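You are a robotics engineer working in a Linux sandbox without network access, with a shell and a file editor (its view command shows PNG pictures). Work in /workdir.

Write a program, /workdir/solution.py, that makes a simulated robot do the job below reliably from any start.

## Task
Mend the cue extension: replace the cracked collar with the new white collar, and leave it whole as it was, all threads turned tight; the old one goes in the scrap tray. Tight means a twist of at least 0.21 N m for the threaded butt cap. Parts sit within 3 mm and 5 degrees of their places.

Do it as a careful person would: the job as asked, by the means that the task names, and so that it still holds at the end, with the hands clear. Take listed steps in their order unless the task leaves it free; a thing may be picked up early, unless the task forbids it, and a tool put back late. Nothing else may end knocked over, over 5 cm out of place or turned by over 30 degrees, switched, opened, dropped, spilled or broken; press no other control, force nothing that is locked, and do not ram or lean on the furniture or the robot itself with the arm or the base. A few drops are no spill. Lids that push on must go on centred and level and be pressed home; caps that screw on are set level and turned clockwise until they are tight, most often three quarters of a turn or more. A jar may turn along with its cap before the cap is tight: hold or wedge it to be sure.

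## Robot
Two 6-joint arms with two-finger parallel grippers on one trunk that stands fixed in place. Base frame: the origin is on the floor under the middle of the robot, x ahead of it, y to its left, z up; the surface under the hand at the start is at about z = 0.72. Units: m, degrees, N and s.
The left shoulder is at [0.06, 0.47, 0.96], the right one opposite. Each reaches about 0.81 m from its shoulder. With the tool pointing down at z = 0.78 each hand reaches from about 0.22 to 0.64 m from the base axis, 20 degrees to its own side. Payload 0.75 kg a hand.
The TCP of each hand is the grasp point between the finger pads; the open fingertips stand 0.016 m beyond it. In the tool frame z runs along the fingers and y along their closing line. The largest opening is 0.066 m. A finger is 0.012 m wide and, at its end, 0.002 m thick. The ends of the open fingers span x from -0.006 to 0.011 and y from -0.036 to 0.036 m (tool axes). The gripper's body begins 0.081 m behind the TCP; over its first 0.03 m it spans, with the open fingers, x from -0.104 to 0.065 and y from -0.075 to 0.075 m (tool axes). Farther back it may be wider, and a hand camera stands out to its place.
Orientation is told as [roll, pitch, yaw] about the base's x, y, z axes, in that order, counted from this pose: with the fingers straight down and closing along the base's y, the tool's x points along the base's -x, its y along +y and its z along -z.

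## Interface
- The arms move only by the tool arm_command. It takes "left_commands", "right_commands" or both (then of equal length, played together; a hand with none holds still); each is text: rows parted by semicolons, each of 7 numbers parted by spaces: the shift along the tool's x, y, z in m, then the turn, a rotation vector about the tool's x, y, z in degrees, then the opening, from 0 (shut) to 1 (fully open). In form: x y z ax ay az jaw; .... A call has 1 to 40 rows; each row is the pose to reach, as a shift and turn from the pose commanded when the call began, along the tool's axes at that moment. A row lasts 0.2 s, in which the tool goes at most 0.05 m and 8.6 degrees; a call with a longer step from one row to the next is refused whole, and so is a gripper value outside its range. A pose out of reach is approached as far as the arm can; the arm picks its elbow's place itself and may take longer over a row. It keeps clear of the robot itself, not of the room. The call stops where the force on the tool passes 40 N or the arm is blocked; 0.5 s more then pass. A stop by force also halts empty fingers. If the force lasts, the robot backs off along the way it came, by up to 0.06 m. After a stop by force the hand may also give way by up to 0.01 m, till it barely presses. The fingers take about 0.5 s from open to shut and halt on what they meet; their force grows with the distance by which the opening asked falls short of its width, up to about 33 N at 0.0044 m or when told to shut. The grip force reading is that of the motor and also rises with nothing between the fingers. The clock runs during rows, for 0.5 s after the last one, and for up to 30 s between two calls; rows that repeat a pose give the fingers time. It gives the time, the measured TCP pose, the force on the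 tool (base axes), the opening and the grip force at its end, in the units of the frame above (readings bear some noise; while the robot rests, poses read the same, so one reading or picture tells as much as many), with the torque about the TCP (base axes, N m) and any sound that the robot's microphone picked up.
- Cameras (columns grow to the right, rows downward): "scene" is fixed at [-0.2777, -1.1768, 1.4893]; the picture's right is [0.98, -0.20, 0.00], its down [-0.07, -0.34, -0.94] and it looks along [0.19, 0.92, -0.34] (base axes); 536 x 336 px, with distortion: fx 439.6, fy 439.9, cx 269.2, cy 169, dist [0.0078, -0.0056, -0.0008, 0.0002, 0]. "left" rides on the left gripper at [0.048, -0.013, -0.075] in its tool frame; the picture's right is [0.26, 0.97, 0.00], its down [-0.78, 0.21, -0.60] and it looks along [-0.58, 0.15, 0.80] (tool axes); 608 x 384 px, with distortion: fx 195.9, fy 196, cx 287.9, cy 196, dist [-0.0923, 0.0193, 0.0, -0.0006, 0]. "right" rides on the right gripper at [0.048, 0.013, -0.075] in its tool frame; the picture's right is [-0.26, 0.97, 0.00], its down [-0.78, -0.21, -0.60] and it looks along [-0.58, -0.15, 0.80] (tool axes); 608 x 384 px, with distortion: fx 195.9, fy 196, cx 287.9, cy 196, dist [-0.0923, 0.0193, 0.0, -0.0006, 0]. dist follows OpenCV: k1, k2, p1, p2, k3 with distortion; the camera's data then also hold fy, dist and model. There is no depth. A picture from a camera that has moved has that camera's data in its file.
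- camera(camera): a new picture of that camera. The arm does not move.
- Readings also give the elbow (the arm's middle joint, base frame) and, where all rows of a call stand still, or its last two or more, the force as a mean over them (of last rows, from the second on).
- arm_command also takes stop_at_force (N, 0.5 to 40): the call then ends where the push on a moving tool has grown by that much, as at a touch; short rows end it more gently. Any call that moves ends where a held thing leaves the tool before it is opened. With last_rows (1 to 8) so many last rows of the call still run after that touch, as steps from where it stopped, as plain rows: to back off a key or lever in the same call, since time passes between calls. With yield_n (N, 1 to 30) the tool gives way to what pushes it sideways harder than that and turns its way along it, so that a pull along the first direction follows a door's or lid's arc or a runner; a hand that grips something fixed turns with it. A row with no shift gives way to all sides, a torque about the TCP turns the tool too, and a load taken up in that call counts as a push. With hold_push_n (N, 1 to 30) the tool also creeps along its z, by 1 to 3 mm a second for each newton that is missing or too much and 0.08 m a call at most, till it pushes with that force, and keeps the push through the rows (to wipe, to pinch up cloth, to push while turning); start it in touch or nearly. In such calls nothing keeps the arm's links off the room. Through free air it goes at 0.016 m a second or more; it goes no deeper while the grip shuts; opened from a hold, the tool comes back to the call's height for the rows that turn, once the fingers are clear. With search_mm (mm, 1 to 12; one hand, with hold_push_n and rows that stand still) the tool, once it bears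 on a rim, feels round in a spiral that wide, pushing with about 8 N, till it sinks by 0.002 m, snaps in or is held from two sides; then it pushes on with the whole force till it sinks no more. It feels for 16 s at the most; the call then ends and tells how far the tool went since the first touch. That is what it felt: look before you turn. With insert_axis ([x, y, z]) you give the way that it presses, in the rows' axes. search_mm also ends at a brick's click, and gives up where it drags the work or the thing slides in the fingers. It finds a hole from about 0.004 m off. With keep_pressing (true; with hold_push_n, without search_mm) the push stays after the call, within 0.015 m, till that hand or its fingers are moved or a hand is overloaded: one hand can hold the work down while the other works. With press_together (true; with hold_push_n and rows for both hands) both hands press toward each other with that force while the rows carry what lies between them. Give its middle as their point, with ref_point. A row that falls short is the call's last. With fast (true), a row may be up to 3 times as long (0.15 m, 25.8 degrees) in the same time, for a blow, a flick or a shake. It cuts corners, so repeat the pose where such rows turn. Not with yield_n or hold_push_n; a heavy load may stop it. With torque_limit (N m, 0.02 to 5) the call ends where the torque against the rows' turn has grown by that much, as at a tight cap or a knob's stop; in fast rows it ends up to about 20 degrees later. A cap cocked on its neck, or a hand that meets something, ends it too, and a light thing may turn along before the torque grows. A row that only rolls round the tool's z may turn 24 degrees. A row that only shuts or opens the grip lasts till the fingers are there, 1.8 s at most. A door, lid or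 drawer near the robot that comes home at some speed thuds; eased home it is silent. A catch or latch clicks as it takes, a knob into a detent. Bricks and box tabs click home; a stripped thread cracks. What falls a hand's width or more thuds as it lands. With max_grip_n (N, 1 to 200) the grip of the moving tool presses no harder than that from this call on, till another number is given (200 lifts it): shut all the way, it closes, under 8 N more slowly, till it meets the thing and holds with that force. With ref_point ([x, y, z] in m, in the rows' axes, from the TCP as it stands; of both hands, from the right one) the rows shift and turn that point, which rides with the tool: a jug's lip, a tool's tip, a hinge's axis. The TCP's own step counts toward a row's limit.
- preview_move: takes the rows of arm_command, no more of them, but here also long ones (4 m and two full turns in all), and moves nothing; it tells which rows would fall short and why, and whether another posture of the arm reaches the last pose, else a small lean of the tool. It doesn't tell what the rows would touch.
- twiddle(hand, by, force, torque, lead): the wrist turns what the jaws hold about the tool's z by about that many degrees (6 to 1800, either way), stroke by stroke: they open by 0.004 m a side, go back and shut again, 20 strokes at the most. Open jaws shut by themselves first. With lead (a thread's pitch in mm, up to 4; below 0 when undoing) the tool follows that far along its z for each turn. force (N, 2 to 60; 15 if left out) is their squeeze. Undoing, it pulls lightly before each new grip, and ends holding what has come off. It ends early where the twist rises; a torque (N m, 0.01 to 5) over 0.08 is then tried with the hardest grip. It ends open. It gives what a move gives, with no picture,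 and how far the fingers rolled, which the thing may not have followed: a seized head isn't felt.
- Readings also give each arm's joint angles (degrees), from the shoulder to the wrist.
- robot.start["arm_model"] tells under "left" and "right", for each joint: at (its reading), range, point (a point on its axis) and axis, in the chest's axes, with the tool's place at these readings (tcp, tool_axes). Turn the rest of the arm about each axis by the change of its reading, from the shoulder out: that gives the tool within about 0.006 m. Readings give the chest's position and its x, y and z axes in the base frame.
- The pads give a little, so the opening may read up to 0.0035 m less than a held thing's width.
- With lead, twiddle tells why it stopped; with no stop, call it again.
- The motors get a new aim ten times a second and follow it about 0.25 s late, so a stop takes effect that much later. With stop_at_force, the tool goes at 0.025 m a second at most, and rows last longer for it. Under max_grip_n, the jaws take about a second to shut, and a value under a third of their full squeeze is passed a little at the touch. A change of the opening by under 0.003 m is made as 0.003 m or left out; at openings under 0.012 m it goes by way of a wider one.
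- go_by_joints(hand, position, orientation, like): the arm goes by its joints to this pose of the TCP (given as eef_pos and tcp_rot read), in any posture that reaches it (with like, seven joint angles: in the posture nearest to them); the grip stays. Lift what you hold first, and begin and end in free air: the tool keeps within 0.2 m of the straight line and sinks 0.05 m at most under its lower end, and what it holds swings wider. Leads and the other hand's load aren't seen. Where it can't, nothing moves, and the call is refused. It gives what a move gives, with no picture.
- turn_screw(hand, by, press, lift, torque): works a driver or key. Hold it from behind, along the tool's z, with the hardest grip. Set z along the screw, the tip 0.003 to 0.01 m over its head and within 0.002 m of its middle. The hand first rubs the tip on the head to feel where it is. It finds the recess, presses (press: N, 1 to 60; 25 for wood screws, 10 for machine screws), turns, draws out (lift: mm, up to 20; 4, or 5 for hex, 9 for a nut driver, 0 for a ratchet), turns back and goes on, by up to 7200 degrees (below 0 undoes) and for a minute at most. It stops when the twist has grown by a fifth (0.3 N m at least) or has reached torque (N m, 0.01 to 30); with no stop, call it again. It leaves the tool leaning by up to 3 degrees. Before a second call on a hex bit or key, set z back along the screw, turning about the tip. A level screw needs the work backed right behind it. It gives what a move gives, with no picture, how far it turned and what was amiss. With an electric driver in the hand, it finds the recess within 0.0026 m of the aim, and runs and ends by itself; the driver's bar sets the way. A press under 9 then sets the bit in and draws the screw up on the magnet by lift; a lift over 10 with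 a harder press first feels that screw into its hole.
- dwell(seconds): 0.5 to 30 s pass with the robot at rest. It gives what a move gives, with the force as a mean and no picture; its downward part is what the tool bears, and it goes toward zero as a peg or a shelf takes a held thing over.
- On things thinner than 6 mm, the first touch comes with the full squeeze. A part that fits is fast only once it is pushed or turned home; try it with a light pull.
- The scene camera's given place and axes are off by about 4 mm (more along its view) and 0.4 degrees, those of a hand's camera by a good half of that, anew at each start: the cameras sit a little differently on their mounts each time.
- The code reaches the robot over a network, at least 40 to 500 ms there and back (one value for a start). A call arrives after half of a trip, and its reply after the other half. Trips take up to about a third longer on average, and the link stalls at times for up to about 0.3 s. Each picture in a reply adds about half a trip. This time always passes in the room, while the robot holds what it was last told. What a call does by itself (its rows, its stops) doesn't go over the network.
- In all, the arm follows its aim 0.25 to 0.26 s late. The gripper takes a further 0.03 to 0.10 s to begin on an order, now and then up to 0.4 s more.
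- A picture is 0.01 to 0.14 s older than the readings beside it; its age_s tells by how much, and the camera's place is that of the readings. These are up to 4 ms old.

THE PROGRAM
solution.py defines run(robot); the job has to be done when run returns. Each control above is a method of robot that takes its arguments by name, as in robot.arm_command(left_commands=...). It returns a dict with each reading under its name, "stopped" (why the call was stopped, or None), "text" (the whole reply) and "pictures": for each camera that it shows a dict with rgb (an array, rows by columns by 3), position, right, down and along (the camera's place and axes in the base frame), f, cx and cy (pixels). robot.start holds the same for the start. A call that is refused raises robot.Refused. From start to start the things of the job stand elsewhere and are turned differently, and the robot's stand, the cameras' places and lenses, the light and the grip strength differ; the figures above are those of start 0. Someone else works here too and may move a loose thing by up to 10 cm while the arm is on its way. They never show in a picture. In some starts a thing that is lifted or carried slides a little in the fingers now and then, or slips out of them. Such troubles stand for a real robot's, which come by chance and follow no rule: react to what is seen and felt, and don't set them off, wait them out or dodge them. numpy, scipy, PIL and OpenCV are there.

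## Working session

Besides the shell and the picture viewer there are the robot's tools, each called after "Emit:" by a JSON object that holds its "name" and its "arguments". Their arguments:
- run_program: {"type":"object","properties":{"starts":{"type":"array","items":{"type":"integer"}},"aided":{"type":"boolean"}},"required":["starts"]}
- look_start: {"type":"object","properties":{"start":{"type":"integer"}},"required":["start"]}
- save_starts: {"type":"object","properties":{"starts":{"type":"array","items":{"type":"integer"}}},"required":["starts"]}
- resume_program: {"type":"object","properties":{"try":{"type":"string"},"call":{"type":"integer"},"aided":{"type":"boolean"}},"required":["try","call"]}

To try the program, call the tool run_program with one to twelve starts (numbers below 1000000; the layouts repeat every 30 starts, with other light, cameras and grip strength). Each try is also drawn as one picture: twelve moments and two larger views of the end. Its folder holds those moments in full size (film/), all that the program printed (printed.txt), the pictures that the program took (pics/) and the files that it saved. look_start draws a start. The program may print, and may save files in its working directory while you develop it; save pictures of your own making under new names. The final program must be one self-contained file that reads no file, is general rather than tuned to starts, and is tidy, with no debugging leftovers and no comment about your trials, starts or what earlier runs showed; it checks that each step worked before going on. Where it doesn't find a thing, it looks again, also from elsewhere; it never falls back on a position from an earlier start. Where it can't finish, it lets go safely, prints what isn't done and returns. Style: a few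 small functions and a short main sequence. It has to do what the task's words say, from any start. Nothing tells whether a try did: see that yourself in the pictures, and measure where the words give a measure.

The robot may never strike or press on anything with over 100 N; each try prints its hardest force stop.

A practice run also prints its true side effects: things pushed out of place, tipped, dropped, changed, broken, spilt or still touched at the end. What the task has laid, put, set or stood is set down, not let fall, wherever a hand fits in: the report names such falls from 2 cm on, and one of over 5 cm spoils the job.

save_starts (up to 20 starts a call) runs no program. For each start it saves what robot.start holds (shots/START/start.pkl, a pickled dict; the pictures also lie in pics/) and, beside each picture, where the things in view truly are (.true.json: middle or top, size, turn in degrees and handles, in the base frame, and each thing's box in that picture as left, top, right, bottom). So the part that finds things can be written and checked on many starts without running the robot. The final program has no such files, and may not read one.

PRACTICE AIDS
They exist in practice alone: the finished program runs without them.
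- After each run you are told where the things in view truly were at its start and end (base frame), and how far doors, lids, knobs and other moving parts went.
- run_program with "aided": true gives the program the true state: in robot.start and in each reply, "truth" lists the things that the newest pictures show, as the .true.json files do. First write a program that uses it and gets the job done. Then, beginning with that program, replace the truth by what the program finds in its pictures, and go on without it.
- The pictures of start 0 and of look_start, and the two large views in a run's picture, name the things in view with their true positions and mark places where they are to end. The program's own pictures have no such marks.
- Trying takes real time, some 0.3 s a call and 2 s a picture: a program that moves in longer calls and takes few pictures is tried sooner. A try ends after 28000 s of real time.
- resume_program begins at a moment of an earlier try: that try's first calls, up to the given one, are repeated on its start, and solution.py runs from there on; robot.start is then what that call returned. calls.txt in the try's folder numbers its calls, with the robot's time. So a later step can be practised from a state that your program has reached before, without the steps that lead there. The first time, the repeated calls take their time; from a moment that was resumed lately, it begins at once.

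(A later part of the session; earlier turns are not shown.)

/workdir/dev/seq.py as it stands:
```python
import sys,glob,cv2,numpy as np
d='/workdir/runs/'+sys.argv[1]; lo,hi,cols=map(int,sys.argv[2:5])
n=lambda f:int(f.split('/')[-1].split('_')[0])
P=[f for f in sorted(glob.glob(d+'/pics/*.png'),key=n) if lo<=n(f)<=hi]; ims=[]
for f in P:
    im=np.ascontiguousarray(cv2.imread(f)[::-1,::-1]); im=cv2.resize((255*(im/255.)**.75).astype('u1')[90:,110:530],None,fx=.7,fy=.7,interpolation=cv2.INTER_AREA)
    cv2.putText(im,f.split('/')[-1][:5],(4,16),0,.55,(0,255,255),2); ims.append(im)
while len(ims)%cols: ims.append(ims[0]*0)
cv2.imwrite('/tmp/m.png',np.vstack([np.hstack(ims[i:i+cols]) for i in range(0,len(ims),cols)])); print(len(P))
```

```bash
cd /workdir; cat src/c_job.py
```

```text
# ---------------------------------------------------------------- the job

PAD = np.array([0.0038, 0, 0.016])  # middle of the fingertips, in the tool's axes
PALM = 0.088  # the rod's end may stand this far into the hand
ROLL_AXIS = np.array([0, 0, 0.016])
HAND_BOXES = np.array([[[-5, -34, 6], [11, 34, 16]],
                       [[-9, -38, -4], [13, 38, 6]],
                       [[-12, -44, -14], [16, 44, -4]],
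                       [[-16, -52, -24], [20, 52, -14]],
                       [[-22, -69, -81], [28, 69, -24]],
                       [[25, -35, -110], [68, 35, -60]],
                       [[-32, -75, -300], [35, 75, -81]],
                       [[-110, -30, -200], [0, 30, -88]]]) / 1000
LOOKOUTS = np.array([[x, y, 0] for x in (0.42, 0.28, 0.53) for y in (0.1, -0.1, 0.28, -0.28)])
NEARBY = lattice(span(0.007, 0.0005), span(0.007, 0.0005), span(0.009, 0.003))
ON_AXIS = [span(0.0015, 0.0005)] * 2
PLANK = lattice(0, span(0.16, 0.02), [0.08, 0.1, 0.12, 0.14])
LEANS = (10, 0, 16, 22, 28, 34)
TIGHT = 0.42  # N m as read, with a margin for the wrist's friction


def clearance(p, R, points):
    """Least distance of the points from the open hand."""
    local = ((points - p) @ R)[:, None]
    outside = np.maximum(HAND_BOXES[:, 0] - local, local - HAND_BOXES[:, 1])
    return (np.linalg.norm(np.maximum(outside, 0), axis=2) + np.minimum(outside.max(2), 0)).min()


class Job:
    def __init__(self, robot):
        self.arms = [Arm(robot, side) for side in ("left", "right")]
        self.mishaps = (Mishap, robot.Refused, np.linalg.LinAlgError)
        self.arm = self.main = self.vise = self.tray = self.held = None
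        self.stack = {OLD_COLLAR, *UPPER_PARTS}  # the parts that haven't been touched yet
        self.places, self.fast = {}, set()
        self.misses = []  # the arms and leans that have failed since the last good grasp
        self.room = np.full(len(SPOTS), 0.027)  # until seen bare, a spot counts as cramped
        self.lean, self.offset = 0.0, PAD  # how the part lies in the hand

    # ------------------------------------------------------------ getting about

    def rod(self, height):
        return self.vise[1] + height * UP

    def on_rod(self, place):
        return apart(place, self.rod(0)) < 0.005 and place[2] > 0.03

    def in_tray(self, place):
        return (np.abs((place - self.tray[1]) @ self.tray[0])[:2] < TRAY_HALF - 0.01).all()

    def held_place(self):
        p, R = self.arm.pose()
        return p + R @ self.offset

    def carrying(self, place, R=None):
        """The tool pose that has the held part level at this place."""
        if R is None:
            R = hand_axes(self.arm.facing(place), self.lean)
            R = self.arm.eased(place - R @ self.offset, R)
        return place - R @ self.offset, R

    def above(self, p, R):
        lowest = (R @ (self.offset if self.held else PAD))[2]
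        p = np.r_[p[:2], max(p[2], CLEAR - lowest)]
        return p, self.arm.eased(p, R)

    def rise(self, step=0.03):
        target = self.above(*self.arm.pose())
        for _ in range(3):
            if self.arm.pose()[0][2] < target[0][2] - 0.008:
                self.arm.move(target, step=step)
        if abs(self.arm.wrist()) > 110:
            self.arm.roll(0)

    def travel(self, p, R):
        self.rise()
        over = self.above(p, R)
        self.arm.move(over)
        if over[0][2] > p[2] + 0.002:
            self.arm.move((p, R), step=0.02)

    def rest(self):
        if self.arm:
            p = np.array([0.26, 0.33 * self.arm.sign, 0.33])
            self.travel(p, hand_axes(self.arm.facing(p)))
        self.arm = None

    def use(self, arm):
        if arm is not self.arm:
            self.rest()
            self.arm = arm
        if self.vise and not arm.ready:
            self.calibrate()

    def nearest_arm(self, point):
        return min(self.arms, key=lambda arm: apart(arm.shoulder(), point))

    def hover(self, point, height=0.195):
        """Go where the camera sees the point clear of the fingers."""
        yaw = self.arm.facing(point)
        for lean in [self.lean] if self.held else [10, 20, 30, 40]:
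            back = height * (np.tan(np.radians(lean)) - 0.18) * spokes(np.array(yaw))
            p, R = point * FLAT + height * UP - back, hand_axes(yaw, lean)
            if self.arm.reaches(p, R):
                break
        self.travel(*self.above(p, R))

    # ------------------------------------------------------------ looking

    def align(self, view):
        """Correct the view and the arm's readings by the vise; false if it is not seen."""
        R, p, share, information = view.fit(vise_shape(self.stack), *self.vise, 0.01, 2)
        if share < 0.4 or not self.arm.ready:
            found = find_vise(view, self.stack, self.rod(0))
            if not found:
                return False
            R, p, information = found
            R = R if R[:, 0] @ self.vise[0][:, 0] > 0 else R * [-1, -1, 1]
        lasting = INLAY in self.stack or not self.arm.ready
        self.arm.correct(view, (R, p), self.vise, information, lasting)
        return True

    def look(self, at_vise=False):
        view = self.arm.look()
        if at_vise and not self.align(view):
            raise Mishap("the vise is not in view")
        return view

    def set_vise(self, view):
        found = find_vise(view, self.stack)
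        if found:
            R, p, _ = found
            away = R[:, 0] * np.sign(R[:, 0] @ p)
            self.vise = turn(UP * np.radians(bearing(away))), p * FLAT
        return found

    def calibrate(self):
        """Measure where the camera sits and how the readings err, from round the vise."""
        arm, lens_found, seen = self.arm, False, 0
        toward = arm.facing(self.rod(0))
        distance = min(apart(arm.shoulder(), self.rod(0)) - 0.04, 0.63)
        for index, aside in enumerate((0, 8, -8)):
            point = arm.shoulder() * FLAT + distance * spokes(np.array(toward + aside))
            self.hover(point, 0.25 - 0.02 * index)
            lens_found = lens_found or arm.find_lens()
            if arm is self.main and index == 0:
                self.set_vise(arm.look())
            seen += self.align(arm.look())
        if seen < 2:
            raise Mishap("the vise is not in view")
        arm.ready = True

    def survey(self):
        """Find the vise, choose the arm that works at it, and find the tray and the new collar."""
        for arm in self.arms:
            self.use(arm)
        for point in LOOKOUTS:
            self.use(self.nearest_arm(point))
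            self.hover(point, 0.3)
            if self.set_vise(self.arm.look()):
                break
        else:
            raise Mishap("the vise was not found")
        self.main = self.nearest_arm(self.rod(0))
        self.use(self.main)
        self.places = {part: self.rod(part.seat) for part in self.stack}
        self.find(NEW_COLLAR)
        self.find_tray()
        return True

    def views(self, near):
        """Pictures from over a place, then from ever farther round it."""
        for index, point in enumerate([near, *LOOKOUTS[np.argsort(apart(LOOKOUTS, near))]]):
            yield self.look_at(point, 0.27 if index else 0.195)

    def look_at(self, point, height=0.195):
        if not self.held:
            able = [arm for arm in (self.arm, self.main) if arm and arm.ready
                    and apart(arm.shoulder(), point) < 0.72]
            self.use(self.main if self.on_rod(point) else (able + [self.nearest_arm(point)])[0])
        self.hover(point, height)
        view = self.look(at_vise=self.on_rod(point))
        self.room = np.maximum(self.room, view.room())
        return view

    def find_tray(self):
        for view in self.views(self.tray[1] if self.tray else self.rod(0)):
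            if found := view.tray():
                self.tray = found
                return
        raise Mishap("the scrap tray was not found")

    def spot(self, view, part, expected):
        """Where the part stands in this view, on the rod or on the table, or None."""
        if part in self.places and apart(expected, self.rod(0)) < 0.03:
            heights = np.arange(part.seat - 0.003, ROD_TOP + 0.002, 0.001)
            place, quality = view.pinpoint(part, self.rod(0) + lattice(*ON_AXIS, heights))
            if quality > (0.45 if part.colour == MIRROR else 0.55):
                return place
        places = view.plane(part.height) - part.height * UP
        local = (places - self.rod(0)) @ self.vise[0]
        places = places[(local[:, 0] < 0.2) & (np.abs(local[:, :2]) > PLATE_HALF + 0.004).any(1)]
        for other in set(self.places) - {part}:
            top = self.places[other] + other.height * UP - view.eye
            miss = np.cross(unit(places + part.height * UP - view.eye), top)
            places = places[np.linalg.norm(miss, axis=1) > 0.08 * np.linalg.norm(top)]
        score, finds = view.likeness(part, places) + 0.3 * (apart(places, expected) < 0.02), []
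        for _ in range(3):
            best = places[score.argmax()]
            score[apart(places, best) < 0.02] = 0
            place, quality = view.pinpoint(part, best + NEARBY)
            as_expected = apart(place, expected) < 0.025
            if quality > (0.62 if as_expected else 0.66) and view.stands_free(place):
                finds.append((as_expected, quality, tuple(place)))
        return np.array(max(finds)[2]) if finds else None

    def find(self, part):
        """Look for the part where it should be, then elsewhere; a find is checked from above."""
        expected = self.places.get(part, self.rod(0))
        for index, view in enumerate(self.views(expected)):
            place = self.spot(view, part, expected)
            if place is not None and (index or apart(place, expected) > 0.03):
                second = self.spot(self.look_at(place), part, place)
                place = second if second is not None and apart(second, place) < 0.025 else None
            if place is not None:
                self.places[part] = place
                return place
        raise Mishap("the %s was not found" % part.name)

    def measure(self, part):
        """The part's place, from close by."""
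        place, view = self.places[part], self.look()
        if self.on_rod(place):
            self.align(view)  # where a finger hides the vise, the last correction stands
            places = self.rod(place[2]) + lattice(*ON_AXIS, span(0.006, 0.0005))
        else:
            places = place * FLAT + NEARBY  # a height judged from afar is rough
        place, quality = view.pinpoint(part, places)
        if quality < 0.45:
            raise Mishap("the %s is not where it was" % part.name)
        self.places[part] = place
        return place

    def check_hold(self, view):
        """Measure how the part lies in the fingers, as it may have slid or tipped."""
        part, (p, R) = self.held, self.arm.pose()
        slides = lattice(span(0.007, 0.0005), 0, span(0.007, 0.0005))
        middle, best = part.bite + 0.003, 0
        for tip in (0, -8, 8, -16, 16, -24, 24):
            tipped = hand_axes(0, self.lean + tip)
            grip = self.offset + middle * (hand_axes(0, self.lean) - tipped)[2]
            axes, places = R @ tipped.T, p + (grip + slides) @ R.T
            score = view.likeness(part, places, axes) - 15 * np.linalg.norm(slides, axis=1)
            if score.max() > best + (0.08 if tip else 0):
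                best, found = score.max(), (axes, places[score.argmax()], tip)
        if best < 0.3:
            raise Mishap("the %s lies askew in the fingers" % part.name)
        axes, place, _, _ = view.fit(part_shape(part), *found[:2], 0.001,
                                     3 if found[2] else 0.01, (3, 2, 2, 2))
        up = R.T @ axes[:, 2]
        self.offset, self.lean = R.T @ (place - p), np.degrees(np.arctan2(-up[0], -up[2]))

    # ------------------------------------------------------------ planning

    def obstacles(self, but):
        """Points on the vise, the rod, the tray's rim and the other parts."""
        vise = [lattice(span(0.04, 0.008), span(0.06, 0.008), 0.01),
                lattice(span(0.022, 0.007), span(0.038, 0.008), [0.025, 0.04]),
                lattice(span(0.024, 0.008), [-0.05, -0.06, -0.07], 0.032),
                lattice([-0.004, 0.004], [-0.004, 0.004], np.linspace(0.04, ROD_TOP, 16))]
        rim = lattice(span(TRAY_HALF[0], 0.005), span(TRAY_HALF[1], 0.005), 0.025)
        rim = rim[(np.abs(rim[:, :2]) > TRAY_HALF - 0.006).any(1)]
        parts = [place + part.radius * spokes(np.arange(0, 360, 30)) + part.height * UP
                 for part, place in self.places.items() if part is not but]
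        return np.vstack([np.vstack(vise) @ self.vise[0].T + self.vise[1],
                          rim @ self.tray[0].T + self.tray[1], *parts])

    def approach(self, arm, lean, part, place):
        """Tool axes with which the hand gets at the part at this place, or None."""
        tips, yaw = place + part.bite * UP, arm.facing(place)
        if self.on_rod(place):
            R = hand_axes(yaw, lean)
            suits = arm is self.main and lean in part.leans
            return R if suits and (part is CAP or arm.reaches(tips - R @ PAD, R)) else None
        points = np.vstack([self.obstacles(part), PLANK + [arm.front(), place[1], 0]])
        best, best_score = None, -np.inf
        for aside in sorted(range(-105, 106, 15), key=abs):
            R = hand_axes(yaw + aside, lean)
            p = tips - R @ PAD
            if arm.reaches(p, R) and arm.reaches(p + 0.04 * UP, R):
                room = clearance(p, R, points)
                score = min(room, 0.01) - abs(aside) * 4e-5
                if room > 0.001 and score > best_score:
                    best, best_score = R, score
                if room > 0.01:
                    break
        return best

    def tray_place(self, arm, lean):
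        """A place in the tray and tool axes to lay the collar there, nearly level, or None."""
        for back in (0, 0.01, 0.02):
            place = self.tray[1] + 0.004 * UP - back * spokes(np.array(arm.facing(self.tray[1])))
            for tip in (0, -6, 6, -12, 12):
                R = self.approach(arm, lean + tip, OLD_COLLAR, place)
                if R is not None:
                    return place, R
        return None

    def finishers(self, part):
        """The arms and leans that can bring the part to its last place."""
        if part is not OLD_COLLAR:
            seat = self.rod(part.seat)
            return [(self.main, lean) for lean in part.leans
                    if self.approach(self.main, lean, part, seat) is not None]
        return [(arm, lean) for lean in LEANS for arm in self.arms if self.tray_place(arm, lean)]

    def way_to(self, part):
        """Arm, lean and tool axes to take the part with, and whether they suit its last place."""
        finishers = self.finishers(part)
        ways = finishers + [(arm, lean) for lean in LEANS for arm in self.arms]
        for arm, lean in sorted(ways, key=self.misses.count):
            R = self.approach(arm, lean, part, self.places[part])
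            if R is not None:
                return arm, lean, R, (arm, lean) in finishers
        raise GiveUp("no hand can get at the %s" % part.name)

    def parking(self, room):
        """The best spot for the held part, by the room round each, and the tool's axes, or None."""
        part, arm, finishers = self.held, self.arm, self.finishers(self.held)
        ahead = SPOTS[:, 0] - arm.front()
        behind = (SPOTS - self.rod(0)) @ self.vise[0][:, 0]  # toward the leaflet
        gaps = [apart(SPOTS, place) - 0.05 for other, place in self.places.items()
                if other is not part]
        spare = np.min([room - 0.026, ahead - 0.088, 0.05 - behind, *gaps,
                        apart(SPOTS, self.rod(0)) - 0.11, apart(SPOTS, self.tray[1]) - 0.095], 0)
        strain = np.maximum(np.abs(apart(SPOTS, arm.shoulder()) - 0.47) - 0.06, 0)
        strain += np.maximum(0.125 - ahead, 0)
        cost = apart(SPOTS, self.rod(0)) + 2 * strain + 20 * np.maximum(0.014 - spare, 0)
        spots = [spot for spot in SPOTS[spare > 0][np.argsort(cost[spare > 0])]
                 if arm.reaches(*self.carrying(spot, hand_axes(arm.facing(spot), self.lean)))]
        for ways in (finishers, [(arm, self.lean)]):
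            for spot in spots:
                if any(self.approach(*way, part, spot) is not None for way in ways):
                    R = self.approach(arm, self.lean, part, spot)
                    if R is not None:
                        return spot, R
        return None

    # ------------------------------------------------------------ handling

    def take(self, part):
        """Lift the part from where it stands; true if it can go to its last place as it is held."""
        place = self.places[part]
        arm, lean, R, suits = self.way_to(part)
        self.misses.append((arm, lean))
        if arm is not self.arm:
            self.use(arm)
            self.hover(place)
            R = self.approach(arm, lean, part, self.find(part))
            if R is None or arm is not self.arm:
                raise Mishap("the %s has to be taken another way" % part.name)
        if part is CAP and self.on_rod(place):
            self.unscrew()
        else:
            self.grasp(part, R)
        self.lean, self.misses = lean, []
        if self.on_rod(place):
            self.rise(step=0.008)
        else:
            p, R = arm.pose()
            arm.move((p + 0.03 * UP, R), step=0.01)
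        self.check_hold(self.look())
        return suits

    def grasp(self, part, R, pad=PAD):
        """Come down round the part, measuring it on the way, and shut the fingers."""
        arm = self.arm

        def pose(lift=0.0):
            place = self.places[part]
            if part in self.stack:
                place = self.rod(part.seat - 0.0005)
            return place + (part.bite + lift) * UP - R @ pad, R

        if arm.jaw != OPEN:
            arm.open()
        if np.linalg.norm(arm.pose()[0] - pose()[0]) > 0.015:
            self.travel(*pose(part.height - part.bite + 0.012))
            self.measure(part)
            arm.move(pose(), step=0.01)
        self.measure(part)
        arm.settle(*pose())
        if np.linalg.norm(arm.pose()[0] - pose()[0]) > 0.004:
            raise Mishap("the hand does not get to the %s" % part.name)
        self.stack.discard(part)
        self.fast.discard(part)
        p, axes = arm.pose()
        self.offset = axes.T @ (pose()[0] + R @ pad - part.bite * UP - p) * [1, 0, 1]
        arm.shut(12 if part is BUMPER and not self.on_rod(self.places[part]) else 200)
        self.held = part
        if abs((width := arm.width) - 2 * part.radius) > 0.005:
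            self.release()
            if width < 0.015:  # the bare rod, so it has to be sought elsewhere
                del self.places[part]
            raise Mishap("the fingers shut on something other than the %s" % part.name)

    def release(self):
        self.places[self.held] = self.held_place()
        self.held = None
        self.arm.open()

    def set_down(self, place, R):
        """Lower the held part and let go; false if it does not come to bear at that height."""
        self.travel(*self.carrying(place + 0.025 * UP, R))
        bears = self.arm.lower_until_touch(*self.carrying(place, R))
        if not bears or self.held_place()[2] > place[2] + 0.016:
            return False
        self.release()
        return True

    def park(self):
        """Set the held part on bare table, where it can be taken again for its last place."""
        untried = np.ones(len(SPOTS), bool)
        while spot := self.parking(self.room * untried):
            view = self.look_at(spot[0])
            self.check_hold(view)
            bare = self.parking(view.room() * untried)
            if bare and apart(bare[0], spot[0]) < 0.08:
                spot = bare
                if self.set_down(*spot):
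                    return
            untried &= apart(SPOTS, spot[0]) > 0.03
        raise GiveUp("there is no room for the %s" % self.held.name)

    def lay_in_tray(self):
        self.find_tray()
        self.check_hold(self.look())
        target = self.tray_place(self.arm, self.lean)
        if not (target and self.set_down(*target)):
            self.park()

    def slide_on(self):
        """Bring the held part over the rod's end and down to where it rests."""
        part, arm = self.held, self.arm
        self.travel(*self.carrying(self.rod(CLEAR)))
        self.places[part], arm.heard = self.rod(part.seat), ""
        for gap in (0.008, 0.003):
            self.check_hold(self.look(at_vise=True))
            arm.settle(*self.carrying(self.rod(ROD_TOP + gap)), across=0.0005, upright=0.002)
        arm.move(self.carrying(self.rod(ROD_TOP - 0.008)), step=0.003, pressing=True)
        if self.held_place()[2] > ROD_TOP - 0.003:
            arm.send([[0] * 6] * 3, hold_push_n=8, search_mm=5, insert_axis=list(-arm.pose()[1][2]))
        if self.held_place()[2] > ROD_TOP - 0.002:
            raise Mishap("the %s missed the rod" % part.name)
        lowest = ROD_TOP - PALM / np.cos(np.radians(self.lean)) - part.bite
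        rest = max(part.seat + (0.004 if part is CAP else -0.001), lowest)
        arm.move(self.carrying(self.rod(rest)), step=0.008, pressing=True)
        self.release()

    def press_home(self):
        """Press the bumper with the shut fingertips, ever harder, until it snaps in."""
        arm = self.arm
        R = arm.eased(self.rod(CLEAR + 0.02), hand_axes(arm.facing(self.rod(0))))
        p = self.rod(BUMPER.seat + BUMPER.height + 0.002) - R @ PAD
        self.travel(p + 0.012 * UP, R)
        self.look(at_vise=True)
        arm.shut(holding=False)
        arm.settle(p + 0.008 * UP, R)
        arm.lower_until_touch(p, R)
        for force in range(8, 45, 4):
            if "snap" in arm.heard or arm.push > 32:
                break
            arm.follow(list(np.linspace(arm.aim, arm.pushing(force), 4)), pressing=True)
        arm.relax()
        arm.move((p + 0.012 * UP, R))
        arm.open()
        if "snap" in arm.heard or self.measure(BUMPER)[2] < BUMPER.seat + 0.0005:
            self.fast.add(BUMPER)

    def grasp_cap(self, wrist):
        """Take the cap on the wrist's axis, with the wrist rolled to that angle."""
        arm, over = self.arm, self.rod(CAP.seat + 0.024)
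        if self.held:
            self.release()
        else:
            self.travel(over, arm.eased(over, hand_axes(arm.facing(over))))
        if arm.jaw != OPEN:
            arm.open()
        arm.roll(wrist)
        self.lean = 0
        self.grasp(CAP, arm.eased(over, hand_axes(bearing(-arm.pose()[1][:, 0]))), ROLL_AXIS)

    def unscrew(self):
        """Undo the cap stroke by stroke until it follows a light pull."""
        for pull in np.linspace(0.007, 0.016, 10):
            self.grasp_cap(-ROLL_END)
            self.arm.roll(ROLL_END)
            p, R = self.arm.pose()
            self.arm.move((p + pull * UP, R), step=0.004, pressing=True)
            if self.arm.pose()[0][2] > p[2] + 0.003:
                return
        raise GiveUp("the butt cap does not come off")

    def screw_down(self):
        """Run the cap down its thread, then tighten it in small steps."""
        arm = self.arm
        for _ in range(9):
            self.grasp_cap(ROLL_END)
            p, R = arm.pose()
            arm.move((p - 0.002 * UP, R), pressing=True)
            while arm.roll(-ROLL_END, step=4, torque_limit=0.12):
                if self.tighten():
                    self.release()
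                    if self.measure(CAP)[2] < CAP.seat + 0.001:
                        self.fast.add(CAP)
                    return
        raise Mishap("the butt cap does not get tight")

    def tighten(self):
        """Turn on a degree at a time while the cap resists; true once the twist is reached."""
        arm = self.arm
        for step in range(25):
            arm.roll(arm.wrist() - 1)
            if arm.twist > TIGHT:
                return True
            if step > 6 and arm.twist < 0.12 or arm.wrist() < -ROLL_END - 4:
                break
        return arm.twist > 0.8 * TIGHT

    def recover(self):
        """Empty the hand after a mishap: leave a part on the rod, or else set it down."""
        if self.held and self.arm.holding:
            place = self.held_place()
            if apart(place, self.rod(0)) < 0.01 and place[2] < ROD_TOP - 0.002:
                self.release()
            else:
                self.park()
        elif self.held:
            self.release()
        elif self.arm and self.arm.jaw < OPEN:
            self.arm.open()

    # ------------------------------------------------------------ steps
    # Each looks first, and returns true only when it sees that its work is done.

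    def take_off(self, part):
        if not self.on_rod(self.find(part)):
            return True
        self.take(part)
        self.park()
        return False

    def scrap(self, part):
        place = self.find(part)
        self.find_tray()
        if self.in_tray(place):
            return True
        if self.take(part):
            self.lay_in_tray()
        else:
            self.park()
        return False

    def put_on(self, part):
        place = self.find(part)
        fasten = {CAP: self.screw_down, BUMPER: self.press_home}.get(part)
        if self.on_rod(place) and place[2] < part.seat + (0.006 if part is BUMPER else 0.012):
            if part in self.fast or not fasten:
                return True
            fasten()
        elif self.take(part):
            self.slide_on()
        else:
            self.park()
        return False

    def persist(self, step, *arguments):
        """Repeat a step until it sees that its work is done."""
        reason = "the part does not stay where it is put"
        for _ in range(12):
            try:
                self.recover()
                if step(*arguments):
                    return
            except self.mishaps as mishap:
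                reason = str(mishap)
                print("Trying again:", reason)
        raise GiveUp(reason)

    def finish(self):
        """Let go of anything still held and take the hands away."""
        for action in (self.recover, lambda: self.held and self.slide_on(), self.rest):
            try:
                action()
            except (GiveUp, *self.mishaps) as trouble:
                print("While clearing the hands:", trouble)


def run(robot):
    job = Job(robot)
    steps = [("find the things", job.survey)]
    steps += [("take off the " + part.name, job.take_off, part) for part in UPPER_PARTS]
    steps += [("scrap the cracked collar", job.scrap, OLD_COLLAR)]
    steps += [("put on the " + part.name, job.put_on, part)
              for part in (NEW_COLLAR, *reversed(UPPER_PARTS))]
    steps += [("see that the cracked collar is still in the tray", job.scrap, OLD_COLLAR)]
    try:
        while steps:
            job.persist(*steps[0][1:])
            steps.pop(0)
        print("The cue extension is mended.")
    except GiveUp as reason:
        print("Stopped: %s. Not done: %s." % (reason, "; ".join(step[0] for step in steps)))
    job.finish()
```

```bash
cd /workdir; cat src/b_arm.py; python3 dev/seq.py 029_start7248 560 621 4; sed -n 515,570p runs/029_start7248/calls.txt | cut -c1-220
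```

```text
# ---------------------------------------------------------------- arms

JOINTS = [0, 1, 3, 4, 5, 6]
PLAY = np.radians([0.10, 0.75, 0.28, 0.12, 0.08, 0.12])  # friction holds each joint this far back
SAG = np.radians([0, -1.1, -0.45, 0, 0, 0])
STIFFNESS = np.array([43, 265, 227, 10, 37, 10])  # of the joints, in N m a radian
UPPER_ARM, FOREARM, HAND = 0.306, 0.3, 0.2
STRETCH = 0.594  # with the wrist farther from the shoulder, the arm gets unsteady
FRONT = 0.174  # the edge of the plank that the arms stand on
OPEN = 0.8
ROLL_END = 160


def spreads(joints, shift, tilt):
    """Covariance of the errors in the readings: joint angles, then shift and turn of the tool."""
    return np.diag(np.r_[np.radians(joints), shift, np.radians([tilt] * 3)] ** 2)


class Arm:
    """One arm: its kinematics, what is known of the errors in its readings, and its moves."""

    def __init__(self, robot, side):
        self.robot, self.side = robot, side
        start = robot.start
        model = start["arm_model"][side]
        chest, origin = np.array(start["chest axes"]).T, start["chest position"] - TABLE * UP
        self.q0 = np.radians(model["at"])[JOINTS]
        self.points = np.array(model["point"])[JOINTS] @ chest.T + origin
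        self.axes = unit(np.array(model["axis"])[JOINTS] @ chest.T)
        self.tool = (chest @ model["tcp"] + origin,
                     turn(turn_of(chest @ np.array(model["tool_axes"]).T)))
        self.low, self.high = (np.radians(model["range"])[JOINTS] + np.radians([4, -4])).T
        self.low[2] = np.radians(28)  # keeps the elbow from stretching straight
        self.sign = s = 1 if side == "left" else -1
        self.lens = np.array([0.048, -0.0127 * s, -0.0752])
        self.lens_axes = turn(turn_of(np.array([[0.256 * s, 0.9667, 0],
                                                [-0.7757, 0.2054 * s, -0.5967],
                                                [-0.5768, 0.1527 * s, 0.8024]]).T))
        self.error = self.lasting_error = np.zeros(12)
        self.doubt = spreads([2, 0.5, 0.5, 2, 3, 2], [0.02, 0.02, 0.008], 0.3)
        self.jaw, self.holding, self.ready, self.heard = 1.0, False, False, ""
        self.read(start)
        self.aim = self.q

    def kinematics(self, q):
        """Place, axes and Jacobian of the tool as the motors would read them."""
        R, t, axes, points = LEVEL, np.zeros(3), [], []
        for axis, point, r in zip(self.axes, self.points, turn(self.axes * (q - self.q0)[:, None])):
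            axes.append(R @ axis)
            points.append(R @ point + t)
            R, t = R @ r, t + R @ (point - r @ point)
        p = R @ self.tool[0] + t
        return p, R @ self.tool[1], np.hstack([np.cross(axes, p - np.array(points)), axes]).T

    def corrected(self, q):
        p, R, J = self.kinematics(q + self.error[:6])
        return p + self.error[6:9], turn(self.error[9:]) @ R, J

    def pose(self):
        return self.corrected(self.q)[:2]

    def wrist(self):
        """The wrist's roll in degrees, counter-clockwise as seen from above."""
        return self.sign * np.degrees(self.q[5])

    def solve(self, model, p, R, seed, slop=(0.1, 0.1, 0.1, 0.1, 0.1, 0.5), freedom=1000):
        """Joint angles for a pose, trading its slop (mm, degrees) against leaving the seed."""
        weight = 1 / np.r_[np.array(slop[:3]) / 1000, np.radians(slop[3:])]
        stay, q = np.ones(6) / np.radians(freedom) ** 2, seed
        for _ in range(25):
            p0, R0, J = model(q)
            J, miss = weight[:, None] * J, weight * np.r_[p - p0, turn_of(R @ R0.T)]
            free = np.ones(6, bool)
            for _ in range(2):
                step = np.linalg.solve((J * free).T @ (J * free) + np.diag(stay + 100),
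                                       free * (J.T @ miss + stay * (seed - q)))
                free &= ~((q <= self.low) & (step < 0) | (q >= self.high) & (step > 0))
            step /= max(1, np.abs(step).max() / 0.3)
            q = np.clip(q + step, np.minimum(self.low, q), np.maximum(self.high, q))
            if np.abs(step).max() < 1e-4:
                break
        return q

    def shoulder(self):
        return self.points[1] + self.error[6:9]

    def front(self):
        """How far ahead the robot's own front edge lies, in the corrected readings."""
        return FRONT + self.pose()[0][0] - self.kinematics(self.q)[0][0]

    def facing(self, point):
        return bearing(point - self.shoulder())

    def reaches(self, p, R):
        """Whether the pose is in reach with the wrist well bent."""
        wrist = p - HAND * R[:, 2] - self.shoulder()
        length = np.linalg.norm(wrist)
        if not 0.2 < length < STRETCH:
            return False
        drop = np.arccos((length ** 2 + FOREARM ** 2 - UPPER_ARM ** 2) / (2 * length * FOREARM))
        pitch, ahead = np.arcsin(wrist[2] / length) - drop, unit(wrist * FLAT)
        below = np.sin(pitch) * ahead - np.cos(pitch) * UP
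        return R[:, 2] @ below > np.sin(np.radians(10))

    def eased(self, p, R):
        """The axes, leaned outward as far as it takes to keep the elbow bent at this place."""
        wrist = p - HAND * R[:, 2] - self.shoulder()
        excess = max(np.linalg.norm(wrist) - STRETCH, 0)
        return turn(excess / HAND * np.cross(unit(wrist * FLAT), UP)) @ R

    def read(self, reply):
        side = self.side
        R = Rotation.from_euler("xyz", reply[side + "_tcp_rot"], degrees=True).as_matrix()
        self.q = self.solve(self.kinematics, reply[side + "_eef_pos"] - TABLE * UP,
                            R @ FINGERS_DOWN, np.radians(reply[side + "_joint angles"])[JOINTS],
                            (0.15, 0.15, 0.15, 0.06, 0.06, 0.06), 0.1)
        self.width = reply[side + "_gripper_width"]
        self.push = reply[side + "_ft_force"][2]
        self.twist = reply[side + "_wrist_torque"][2]
        self.heard += str(reply.get("heard", ""))

    def look(self):
        picture = self.robot.camera(camera=self.side)["pictures"][self.side]
        p, R = self.pose()
        return View(picture, R @ self.lens_axes, p + R @ self.lens)

    def find_lens(self):
        """Measure the camera's place on the hand from the open fingertips."""
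        p, R = self.pose()
        _, seen, share, _ = self.look().fit(finger_shape(self.width), R, p, 0.004, 0.001,
                                            (12, 12, 8, 6, 4, 3, 2, 2))
        if share > 0.8:
            self.lens = self.lens - R.T @ (seen - p)
        return share > 0.8

    def correct(self, view, seen, true, information, lasting):
        """Correct the readings and the view by a landmark's seen and true (axes, place)."""
        p, _, J = self.corrected(self.q)
        H = np.hstack([J, np.eye(6)])
        H[:3] += np.cross(LEVEL, p - seen[1]) @ H[3:]
        miss = np.r_[true[1] - seen[1], turn_of(true[0] @ seen[0].T)]
        miss += H @ (self.error - self.lasting_error)
        doubt = self.doubt + spreads([0.05, 0.1, 0.1, 0.2, 0.2, 0.4], [0.001] * 3, 0.05)
        gain = H.T @ np.linalg.inv(H @ doubt @ H.T + np.linalg.inv(information + np.eye(6)))
        self.error = self.lasting_error + doubt @ gain @ miss
        if lasting:
            self.lasting_error = self.lasting_error + self.doubt @ gain @ miss
            self.doubt = self.doubt - self.doubt @ gain @ H @ self.doubt
        p, R = self.pose()
        view.R, view.eye = R @ self.lens_axes, p + R @ self.lens

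    def send(self, rows, **options):
        """Play rows; true if the call ended early in the way that its options ask for."""
        text = ";".join(" ".join("%.6f" % v for v in [*row, self.jaw]) for row in rows)
        reply = self.robot.arm_command(**{self.side + "_commands": text}, **options)
        self.read(reply)
        if reply["stopped"]:
            self.aim = self.q
        elif "hold_push_n" in options:
            self.aim = self.pushing(options["hold_push_n"])
        if self.holding and self.width < 0.008:
            self.holding = False
            raise Mishap("the part is no longer in the fingers")
        if reply["stopped"] and not {"torque_limit", "search_mm"} & set(options):
            raise Mishap(reply["stopped"])
        return bool(reply["stopped"])

    def follow(self, path, pressing=False):
        """Pass through joint angles, leading each joint by its friction and sag."""
        before = last = self.q
        lead, aims = np.clip(self.aim - before, -PLAY, PLAY), [self.aim]
        for q in path:
            turning = np.abs(q - last) > np.radians(0.05)
            lead = np.where(turning, np.sign(q - last) * PLAY, lead)
            last = np.where(turning, q, last)
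            step = q + lead - aims[-1]
            speed = self.kinematics(q)[2] @ step
            pieces = int(max(np.linalg.norm(speed[:3]) / 0.042, np.linalg.norm(speed[3:]) / 0.13,
                             np.abs(step[:5]).max() / 0.1))
            aims += list(aims[-1] + np.outer(np.arange(1, pieces + 2) / (pieces + 1), step))
        poses = [self.kinematics(aim + SAG)[:2] for aim in aims + aims[-1:]]
        for first in range(0, len(poses) - 1, 40):
            p0, R0 = poses[first]
            self.send([[*(R0.T @ (p - p0)), *np.degrees(turn_of(R0.T @ R))]
                       for p, R in poses[first + 1:first + 41]])
        moved = np.abs(self.q - before) > np.radians(0.3)
        rest = np.where(moved, lead, np.clip(aims[-1] - self.q, -PLAY, PLAY))
        self.aim = aims[-1] if pressing else self.q + rest

    def move(self, *poses, step=0.03, pressing=False):
        """Go straight through the poses; with pressing, the last may lie beyond a contact."""
        path, (p0, R0) = [self.q], self.pose()
        for p, R in poses:
            w = turn_of(R @ R0.T)
            count = int(max(np.linalg.norm(p - p0) / step, np.linalg.norm(w) / 0.1)) + 1
            for f in np.arange(1, count + 1) / count:
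                between = p0 + f * (p - p0), turn(f * w) @ R0
                path.append(self.solve(self.corrected, *between, path[-1]))
            p0, R0 = p, R
        self.follow(path[1:], pressing)

    def settle(self, p, R, across=0.0008, upright=0.0012):
        """Trim until the tool rests at the pose, sparing the sticky shoulder joint."""
        for slack in np.linspace(1, 4, 12):
            p0, R0 = self.pose()
            tilt = np.degrees(np.linalg.norm(turn_of(R0 @ R.T)[:2]))
            miss = max(apart(p0, p) / across, (abs(p0[2] - p[2]) / upright) ** 2, tilt ** 2)
            if miss < slack or self.push > 14 and p[2] < p0[2]:
                return
            if np.linalg.norm(p0 - p) > 0.006:
                self.move((p, R))
            else:
                slop = (0.2, 0.2, 300 * upright, 0.4, 0.4, 2)
                self.follow([self.solve(self.corrected, p, R, self.q, slop, [2, 0.25, 2, 2, 2, 2])])

    def lower_until_touch(self, p, R):
        """Come down on the pose from just above it, step by step; true once something bears."""
        self.move((p + 0.008 * UP, R), step=0.015)
        free = self.push
        for depth in np.arange(-0.003, 0.024, 0.004):
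            self.move((p - depth * UP, R), step=0.004, pressing=True)
            if self.push > free + 5 or self.pose()[0][2] > p[2] - depth + 0.005:
                return True
        return False

    def pushing(self, force):
        """The aim with which the tool pushes straight down on what it touches."""
        return self.q - force * self.kinematics(self.q)[2][2] / STIFFNESS

    def relax(self):
        if (np.abs(self.aim - self.q) > 1.01 * PLAY).any():
            self.move(self.pose())

    def shut(self, force=200, holding=True):
        self.jaw, self.holding = 0.0, holding
        self.send([[0] * 6] * 2, max_grip_n=force)

    def open(self):
        self.holding = False
        self.relax()
        self.jaw = OPEN
        self.send([[0] * 6] * 2, max_grip_n=200)

    def roll(self, to, step=20, **options):
        """Roll the wrist to that angle; true if a torque limit ended it."""
        angle = self.wrist() - to
        count, stopped = int(abs(angle) / step) + 1, False
        for first in range(0, count, 40):
            rows = [[0] * 5 + [angle * (i + 1) / count] for i in range(min(count - first, 40))]
            stopped = stopped or self.send(rows, **options)
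        self.aim = np.r_[self.aim[:5], self.q[5]]
        return stopped


13
515 747.6 s arm_command
516 748.6 s arm_command
517 751.3 s arm_command
518 753.2 s arm_command
519 753.3 s camera
520 755.1 s arm_command
521 757.1 s arm_command
522 757.2 s camera
523 758.3 s arm_command
524 759.2 s arm_command
525 759.3 s camera
526 760.4 s arm_command
527 761.4 s arm_command
528 762.4 s arm_command
529 763.3 s arm_command
530 764.9 s arm_command
531 770.1 s arm_command
532 771.1 s arm_command
533 772.1 s arm_command
534 773.7 s arm_command
535 774.6 s arm_command
536 775.6 s arm_command
537 775.7 s camera
538 777.4 s arm_command
539 777.4 s camera
540 778.7 s arm_command
541 779.6 s arm_command
542 780.6 s arm_command
543 781.6 s arm_command
544 782.6 s arm_command
545 783.7 s arm_command
546 784.7 s arm_command
547 786.3 s arm_command
548 787.9 s arm_command
549 789.4 s arm_command
550 791.0 s arm_command
551 792.6 s arm_command
552 794.2 s arm_command
553 795.7 s arm_command
554 797.3 s arm_command
555 798.6 s arm_command
556 800.0 s arm_command
557 801.6 s arm_command
558 804.0 s arm_command
559 804.0 s camera
560 805.9 s arm_command
561 806.0 s camera
562 807.8 s arm_command
563 807.8 s camera
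564 810.5 s arm_command
565 810.6 s camera
566 813.0 s arm_command
567 813.0 s camera
568 816.7 s arm_command
```

View /tmp/m.png

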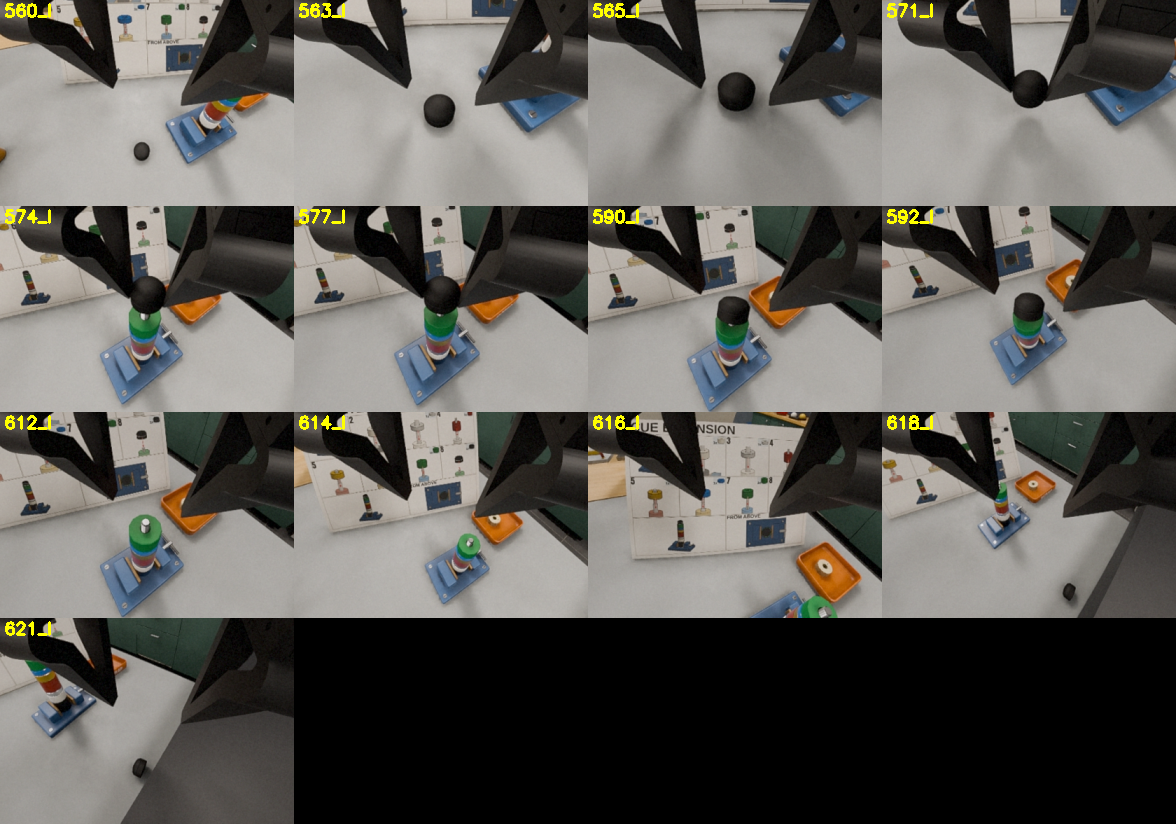

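```bash
cd /workdir; python3 - <<'E'
import cv2,numpy as np
ims=[]
for n in (574,577,590,592,612):
    im=cv2.imread(f'runs/029_start7248/pics/{n}_left.png')[::-1,::-1]
    im=(255*(im/255.)**.55).astype('u1')[180:320,270:370]
    im=cv2.resize(im,None,fx=3.4,fy=3.4,interpolation=cv2.INTER_CUBIC)
    ims.append(im)
cv2.imwrite('/tmp/m.png',np.hstack(ims))
E
cat runs/029_start7248/printed.txt | tail -30; cat src/z_dev.py; grep -n "BUMPER\|ROD_TOP\|^CAP" src/a_vision.py
```

```text
Trying again: stopped in row 4 (left hand): the force on the tool passed its limit at 43 N (the readings are from after the stop); the commanded pose is now the measured one
Stopped: no hand can get at the bumper. Not done: put on the bumper; see that the cracked collar is still in the tray.


# ======== dev wrapper ========
import pickle, os, time
np.set_printoptions(precision=2,suppress=True,linewidth=200)
LOG=[]; REPLAY=None
class Logged:
    def __init__(s,robot):
        s.r=robot; s.Refused=robot.Refused; s.old=[]
        if REPLAY:
            s.old=pickle.load(open('/workdir/runs/%s/log.pkl'%REPLAY[0],'rb'))[:REPLAY[1]+1]
        s.start=s.old[0][2] if s.old else robot.start; LOG.append(('start',{},s.start))
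    def __getattr__(s,name):
        def call(**k):
            if len(LOG)<len(s.old):
                assert s.old[len(LOG)][0]==name,('replay differs',len(LOG)); out=s.old[len(LOG)][2]
            else: out=getattr(s.r,name)(**k)
            LOG.append((name,k,out))
            if out.get('stopped') or 'search_mm' in k: P('  STOP',(out.get('stopped') or '')[:110],[l for l in out['text'].split('\n') if 'since the first' in l])
            if out.get('heard'): P('  HEARD',out['heard'])
            return out
        return call
def _truth(part):
    key={'butt cap':'cap','blue ring':'blue','brass weight':'brass','red sleeve':'sleeve','silver ring':'silver'}.get(part.name,part.name)
    r=[t for t in (LOG[-1][2].get('truth') or []) if key in t['name']]
    return ' TRUE %s t%s'%(np.array(r[0]['centre'])*1e3-[0,0,720+part.height*500],r[0]['tilt']) if r else ''
def _hook(cls,name,before=None,after=None):
    f=getattr(cls,name)
    def g(s,*a,**k):
        m=before(s,*a,**k) if before else None
        r=f(s,*a,**k)
        if after: after(s,r,m,*a,**k)
        return r
    setattr(cls,name,g)
_print=print; TR=[]
def P(*a): TR.append(' '.join(map(str,('#%d'%(len(LOG)-1),*a))))
def print(*a): P('SAYS',*a); _print(TR[-1][:150])
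def _est(s,v):
    p,R=s.pose(); LOG[-1][2]['est']=dict(p=p,R=R,lens=s.lens,lens_R=s.lens_axes,width=s.width)
_hook(Arm,'look',after=lambda s,r,m:_est(s,r))
_hook(Arm,'correct',before=lambda s,*a:s.pose(),after=lambda s,r,m,v,*a:(_est(s,v),LOG[-1][2].update(jump=((s.pose()[0]-m[0])*1e3,np.degrees(turn_of(s.pose()[1]@m[1].T)))),np.linalg.norm(s.pose()[0]-m[0])>.002 and P('  jump',*LOG[-1][2]['jump'])))
_hook(Arm,'find_lens',after=lambda s,r,m:P('lens',s.side,r,s.lens*1e3))
_hook(Arm,'settle',before=lambda s,*a,**k:len(LOG),after=lambda s,r,m,p,R,**k:P('  settle x%d'%(len(LOG)-m),(s.pose()[0]-p)*1e3))
_hook(Arm,'move',after=lambda s,r,m,*a,**k:(k.get('pressing') or np.linalg.norm(s.pose()[0]-a[-1][0])>.008) and P('  press' if k.get('pressing') else '  FAR','z %.1f'%(s.pose()[0][2]*1e3),(s.pose()[0]-a[-1][0])*1e3,'F',s.push))
_hook(Arm,'shut',after=lambda s,r,m,*a,**k:P('  shut',s.width))
_hook(Arm,'roll',after=lambda s,r,m,to,**k:s.holding and P('  roll %.0f q6 %.1f T %.2f'%(to,s.wrist(),s.twist),r))
for _n in ('take_off','scrap','put_on'): _hook(Job,_n,before=lambda s,part,_n=_n:P(_n.upper(),part.name))
for _n in ('park','lay_in_tray','slide_on','press_home','screw_down','unscrew','calibrate'): _hook(Job,_n,before=lambda s,_n=_n:P(_n,s.arm.side,'lean %.1f'%s.lean))
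_hook(Job,'set_vise',after=lambda s,r,m,v:P('vise',r and (s.vise[1]*1e3,bearing(s.vise[0][:,0]))))
_hook(Job,'find_tray',after=lambda s,r,m:P(' tray',s.tray[1]*1e3,bearing(s.tray[0][:,0]).round()))
_S=[0,0]
_hook(View,'likeness',after=lambda s,r,m,*a:_S.__setitem__(0,r.max()))
_hook(View,'fit',after=lambda s,r,m,*a:_S.__setitem__(1,r[2]))
_Q=[]
_hook(View,'pinpoint',after=lambda s,r,m,*a:_Q.append((r[1],*_S)))
_hook(Job,'spot',before=lambda *a:_Q.clear(),after=lambda s,r,m,v,part,e:P(' spot',None if r is None else r*1e3,'%.2f %.2f'%max(_Q)[1:],_truth(part)))
_hook(Job,'measure',after=lambda s,r,m,part:P(' measure',r*1e3,'%.2f %.2f'%tuple(_S),_truth(part)))
_hook(Job,'check_hold',after=lambda s,r,m,v:P(' hold',s.offset*1e3,'lean %.1f'%s.lean,'%.2f'%_S[1],'at',s.held_place()*1e3,_truth(s.held)))
_hook(Job,'grasp',after=lambda s,r,m,part,R,*a:P(' grasped',s.offset*1e3,'q',np.degrees(s.arm.q).round()))
_hook(Arm,'follow',after=lambda s,r,m,path,pressing=False:pressing and s.jaw==0 and not s.holding and P('  bear',s.pose()[0]*1e3,LOG[-1][2][s.side+'_ft_force']))
_hook(Job,'look',after=lambda s,r,m,at_vise=False:at_vise and _S[1]<.6 and P('  vise share %.2f'%_S[1]))
_run=run
def run(robot):
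    L=Logged(robot)
    try: _run(L)
    finally: pickle.dump(LOG,open('log.pkl','wb')); open('trace.txt','w').write('\n'.join(TR)+'\n')
18:ROD_TOP = 0.156
40:BUMPER = Part("bumper", BLACK, 0.147, 0.018, 0.003, radius=0.0136, hole=0.0)
41:CAP = Part("butt cap", GREEN, 0.125, 0.020, 0.004, (0,), radius=0.0155, hole=0.0053)
48:UPPER_PARTS = (BUMPER, CAP, INLAY, WEIGHT, SLEEVE, TRIM)
295:    nearest = np.clip(nearest, 0, (ROD_TOP - X[:, 2]) / ray[:, 2])
314:        for part in set(stack) & {BUMPER, CAP, INLAY, WEIGHT, SLEEVE}:
317:            if part is BUMPER:
333:    if part is BUMPER:
```

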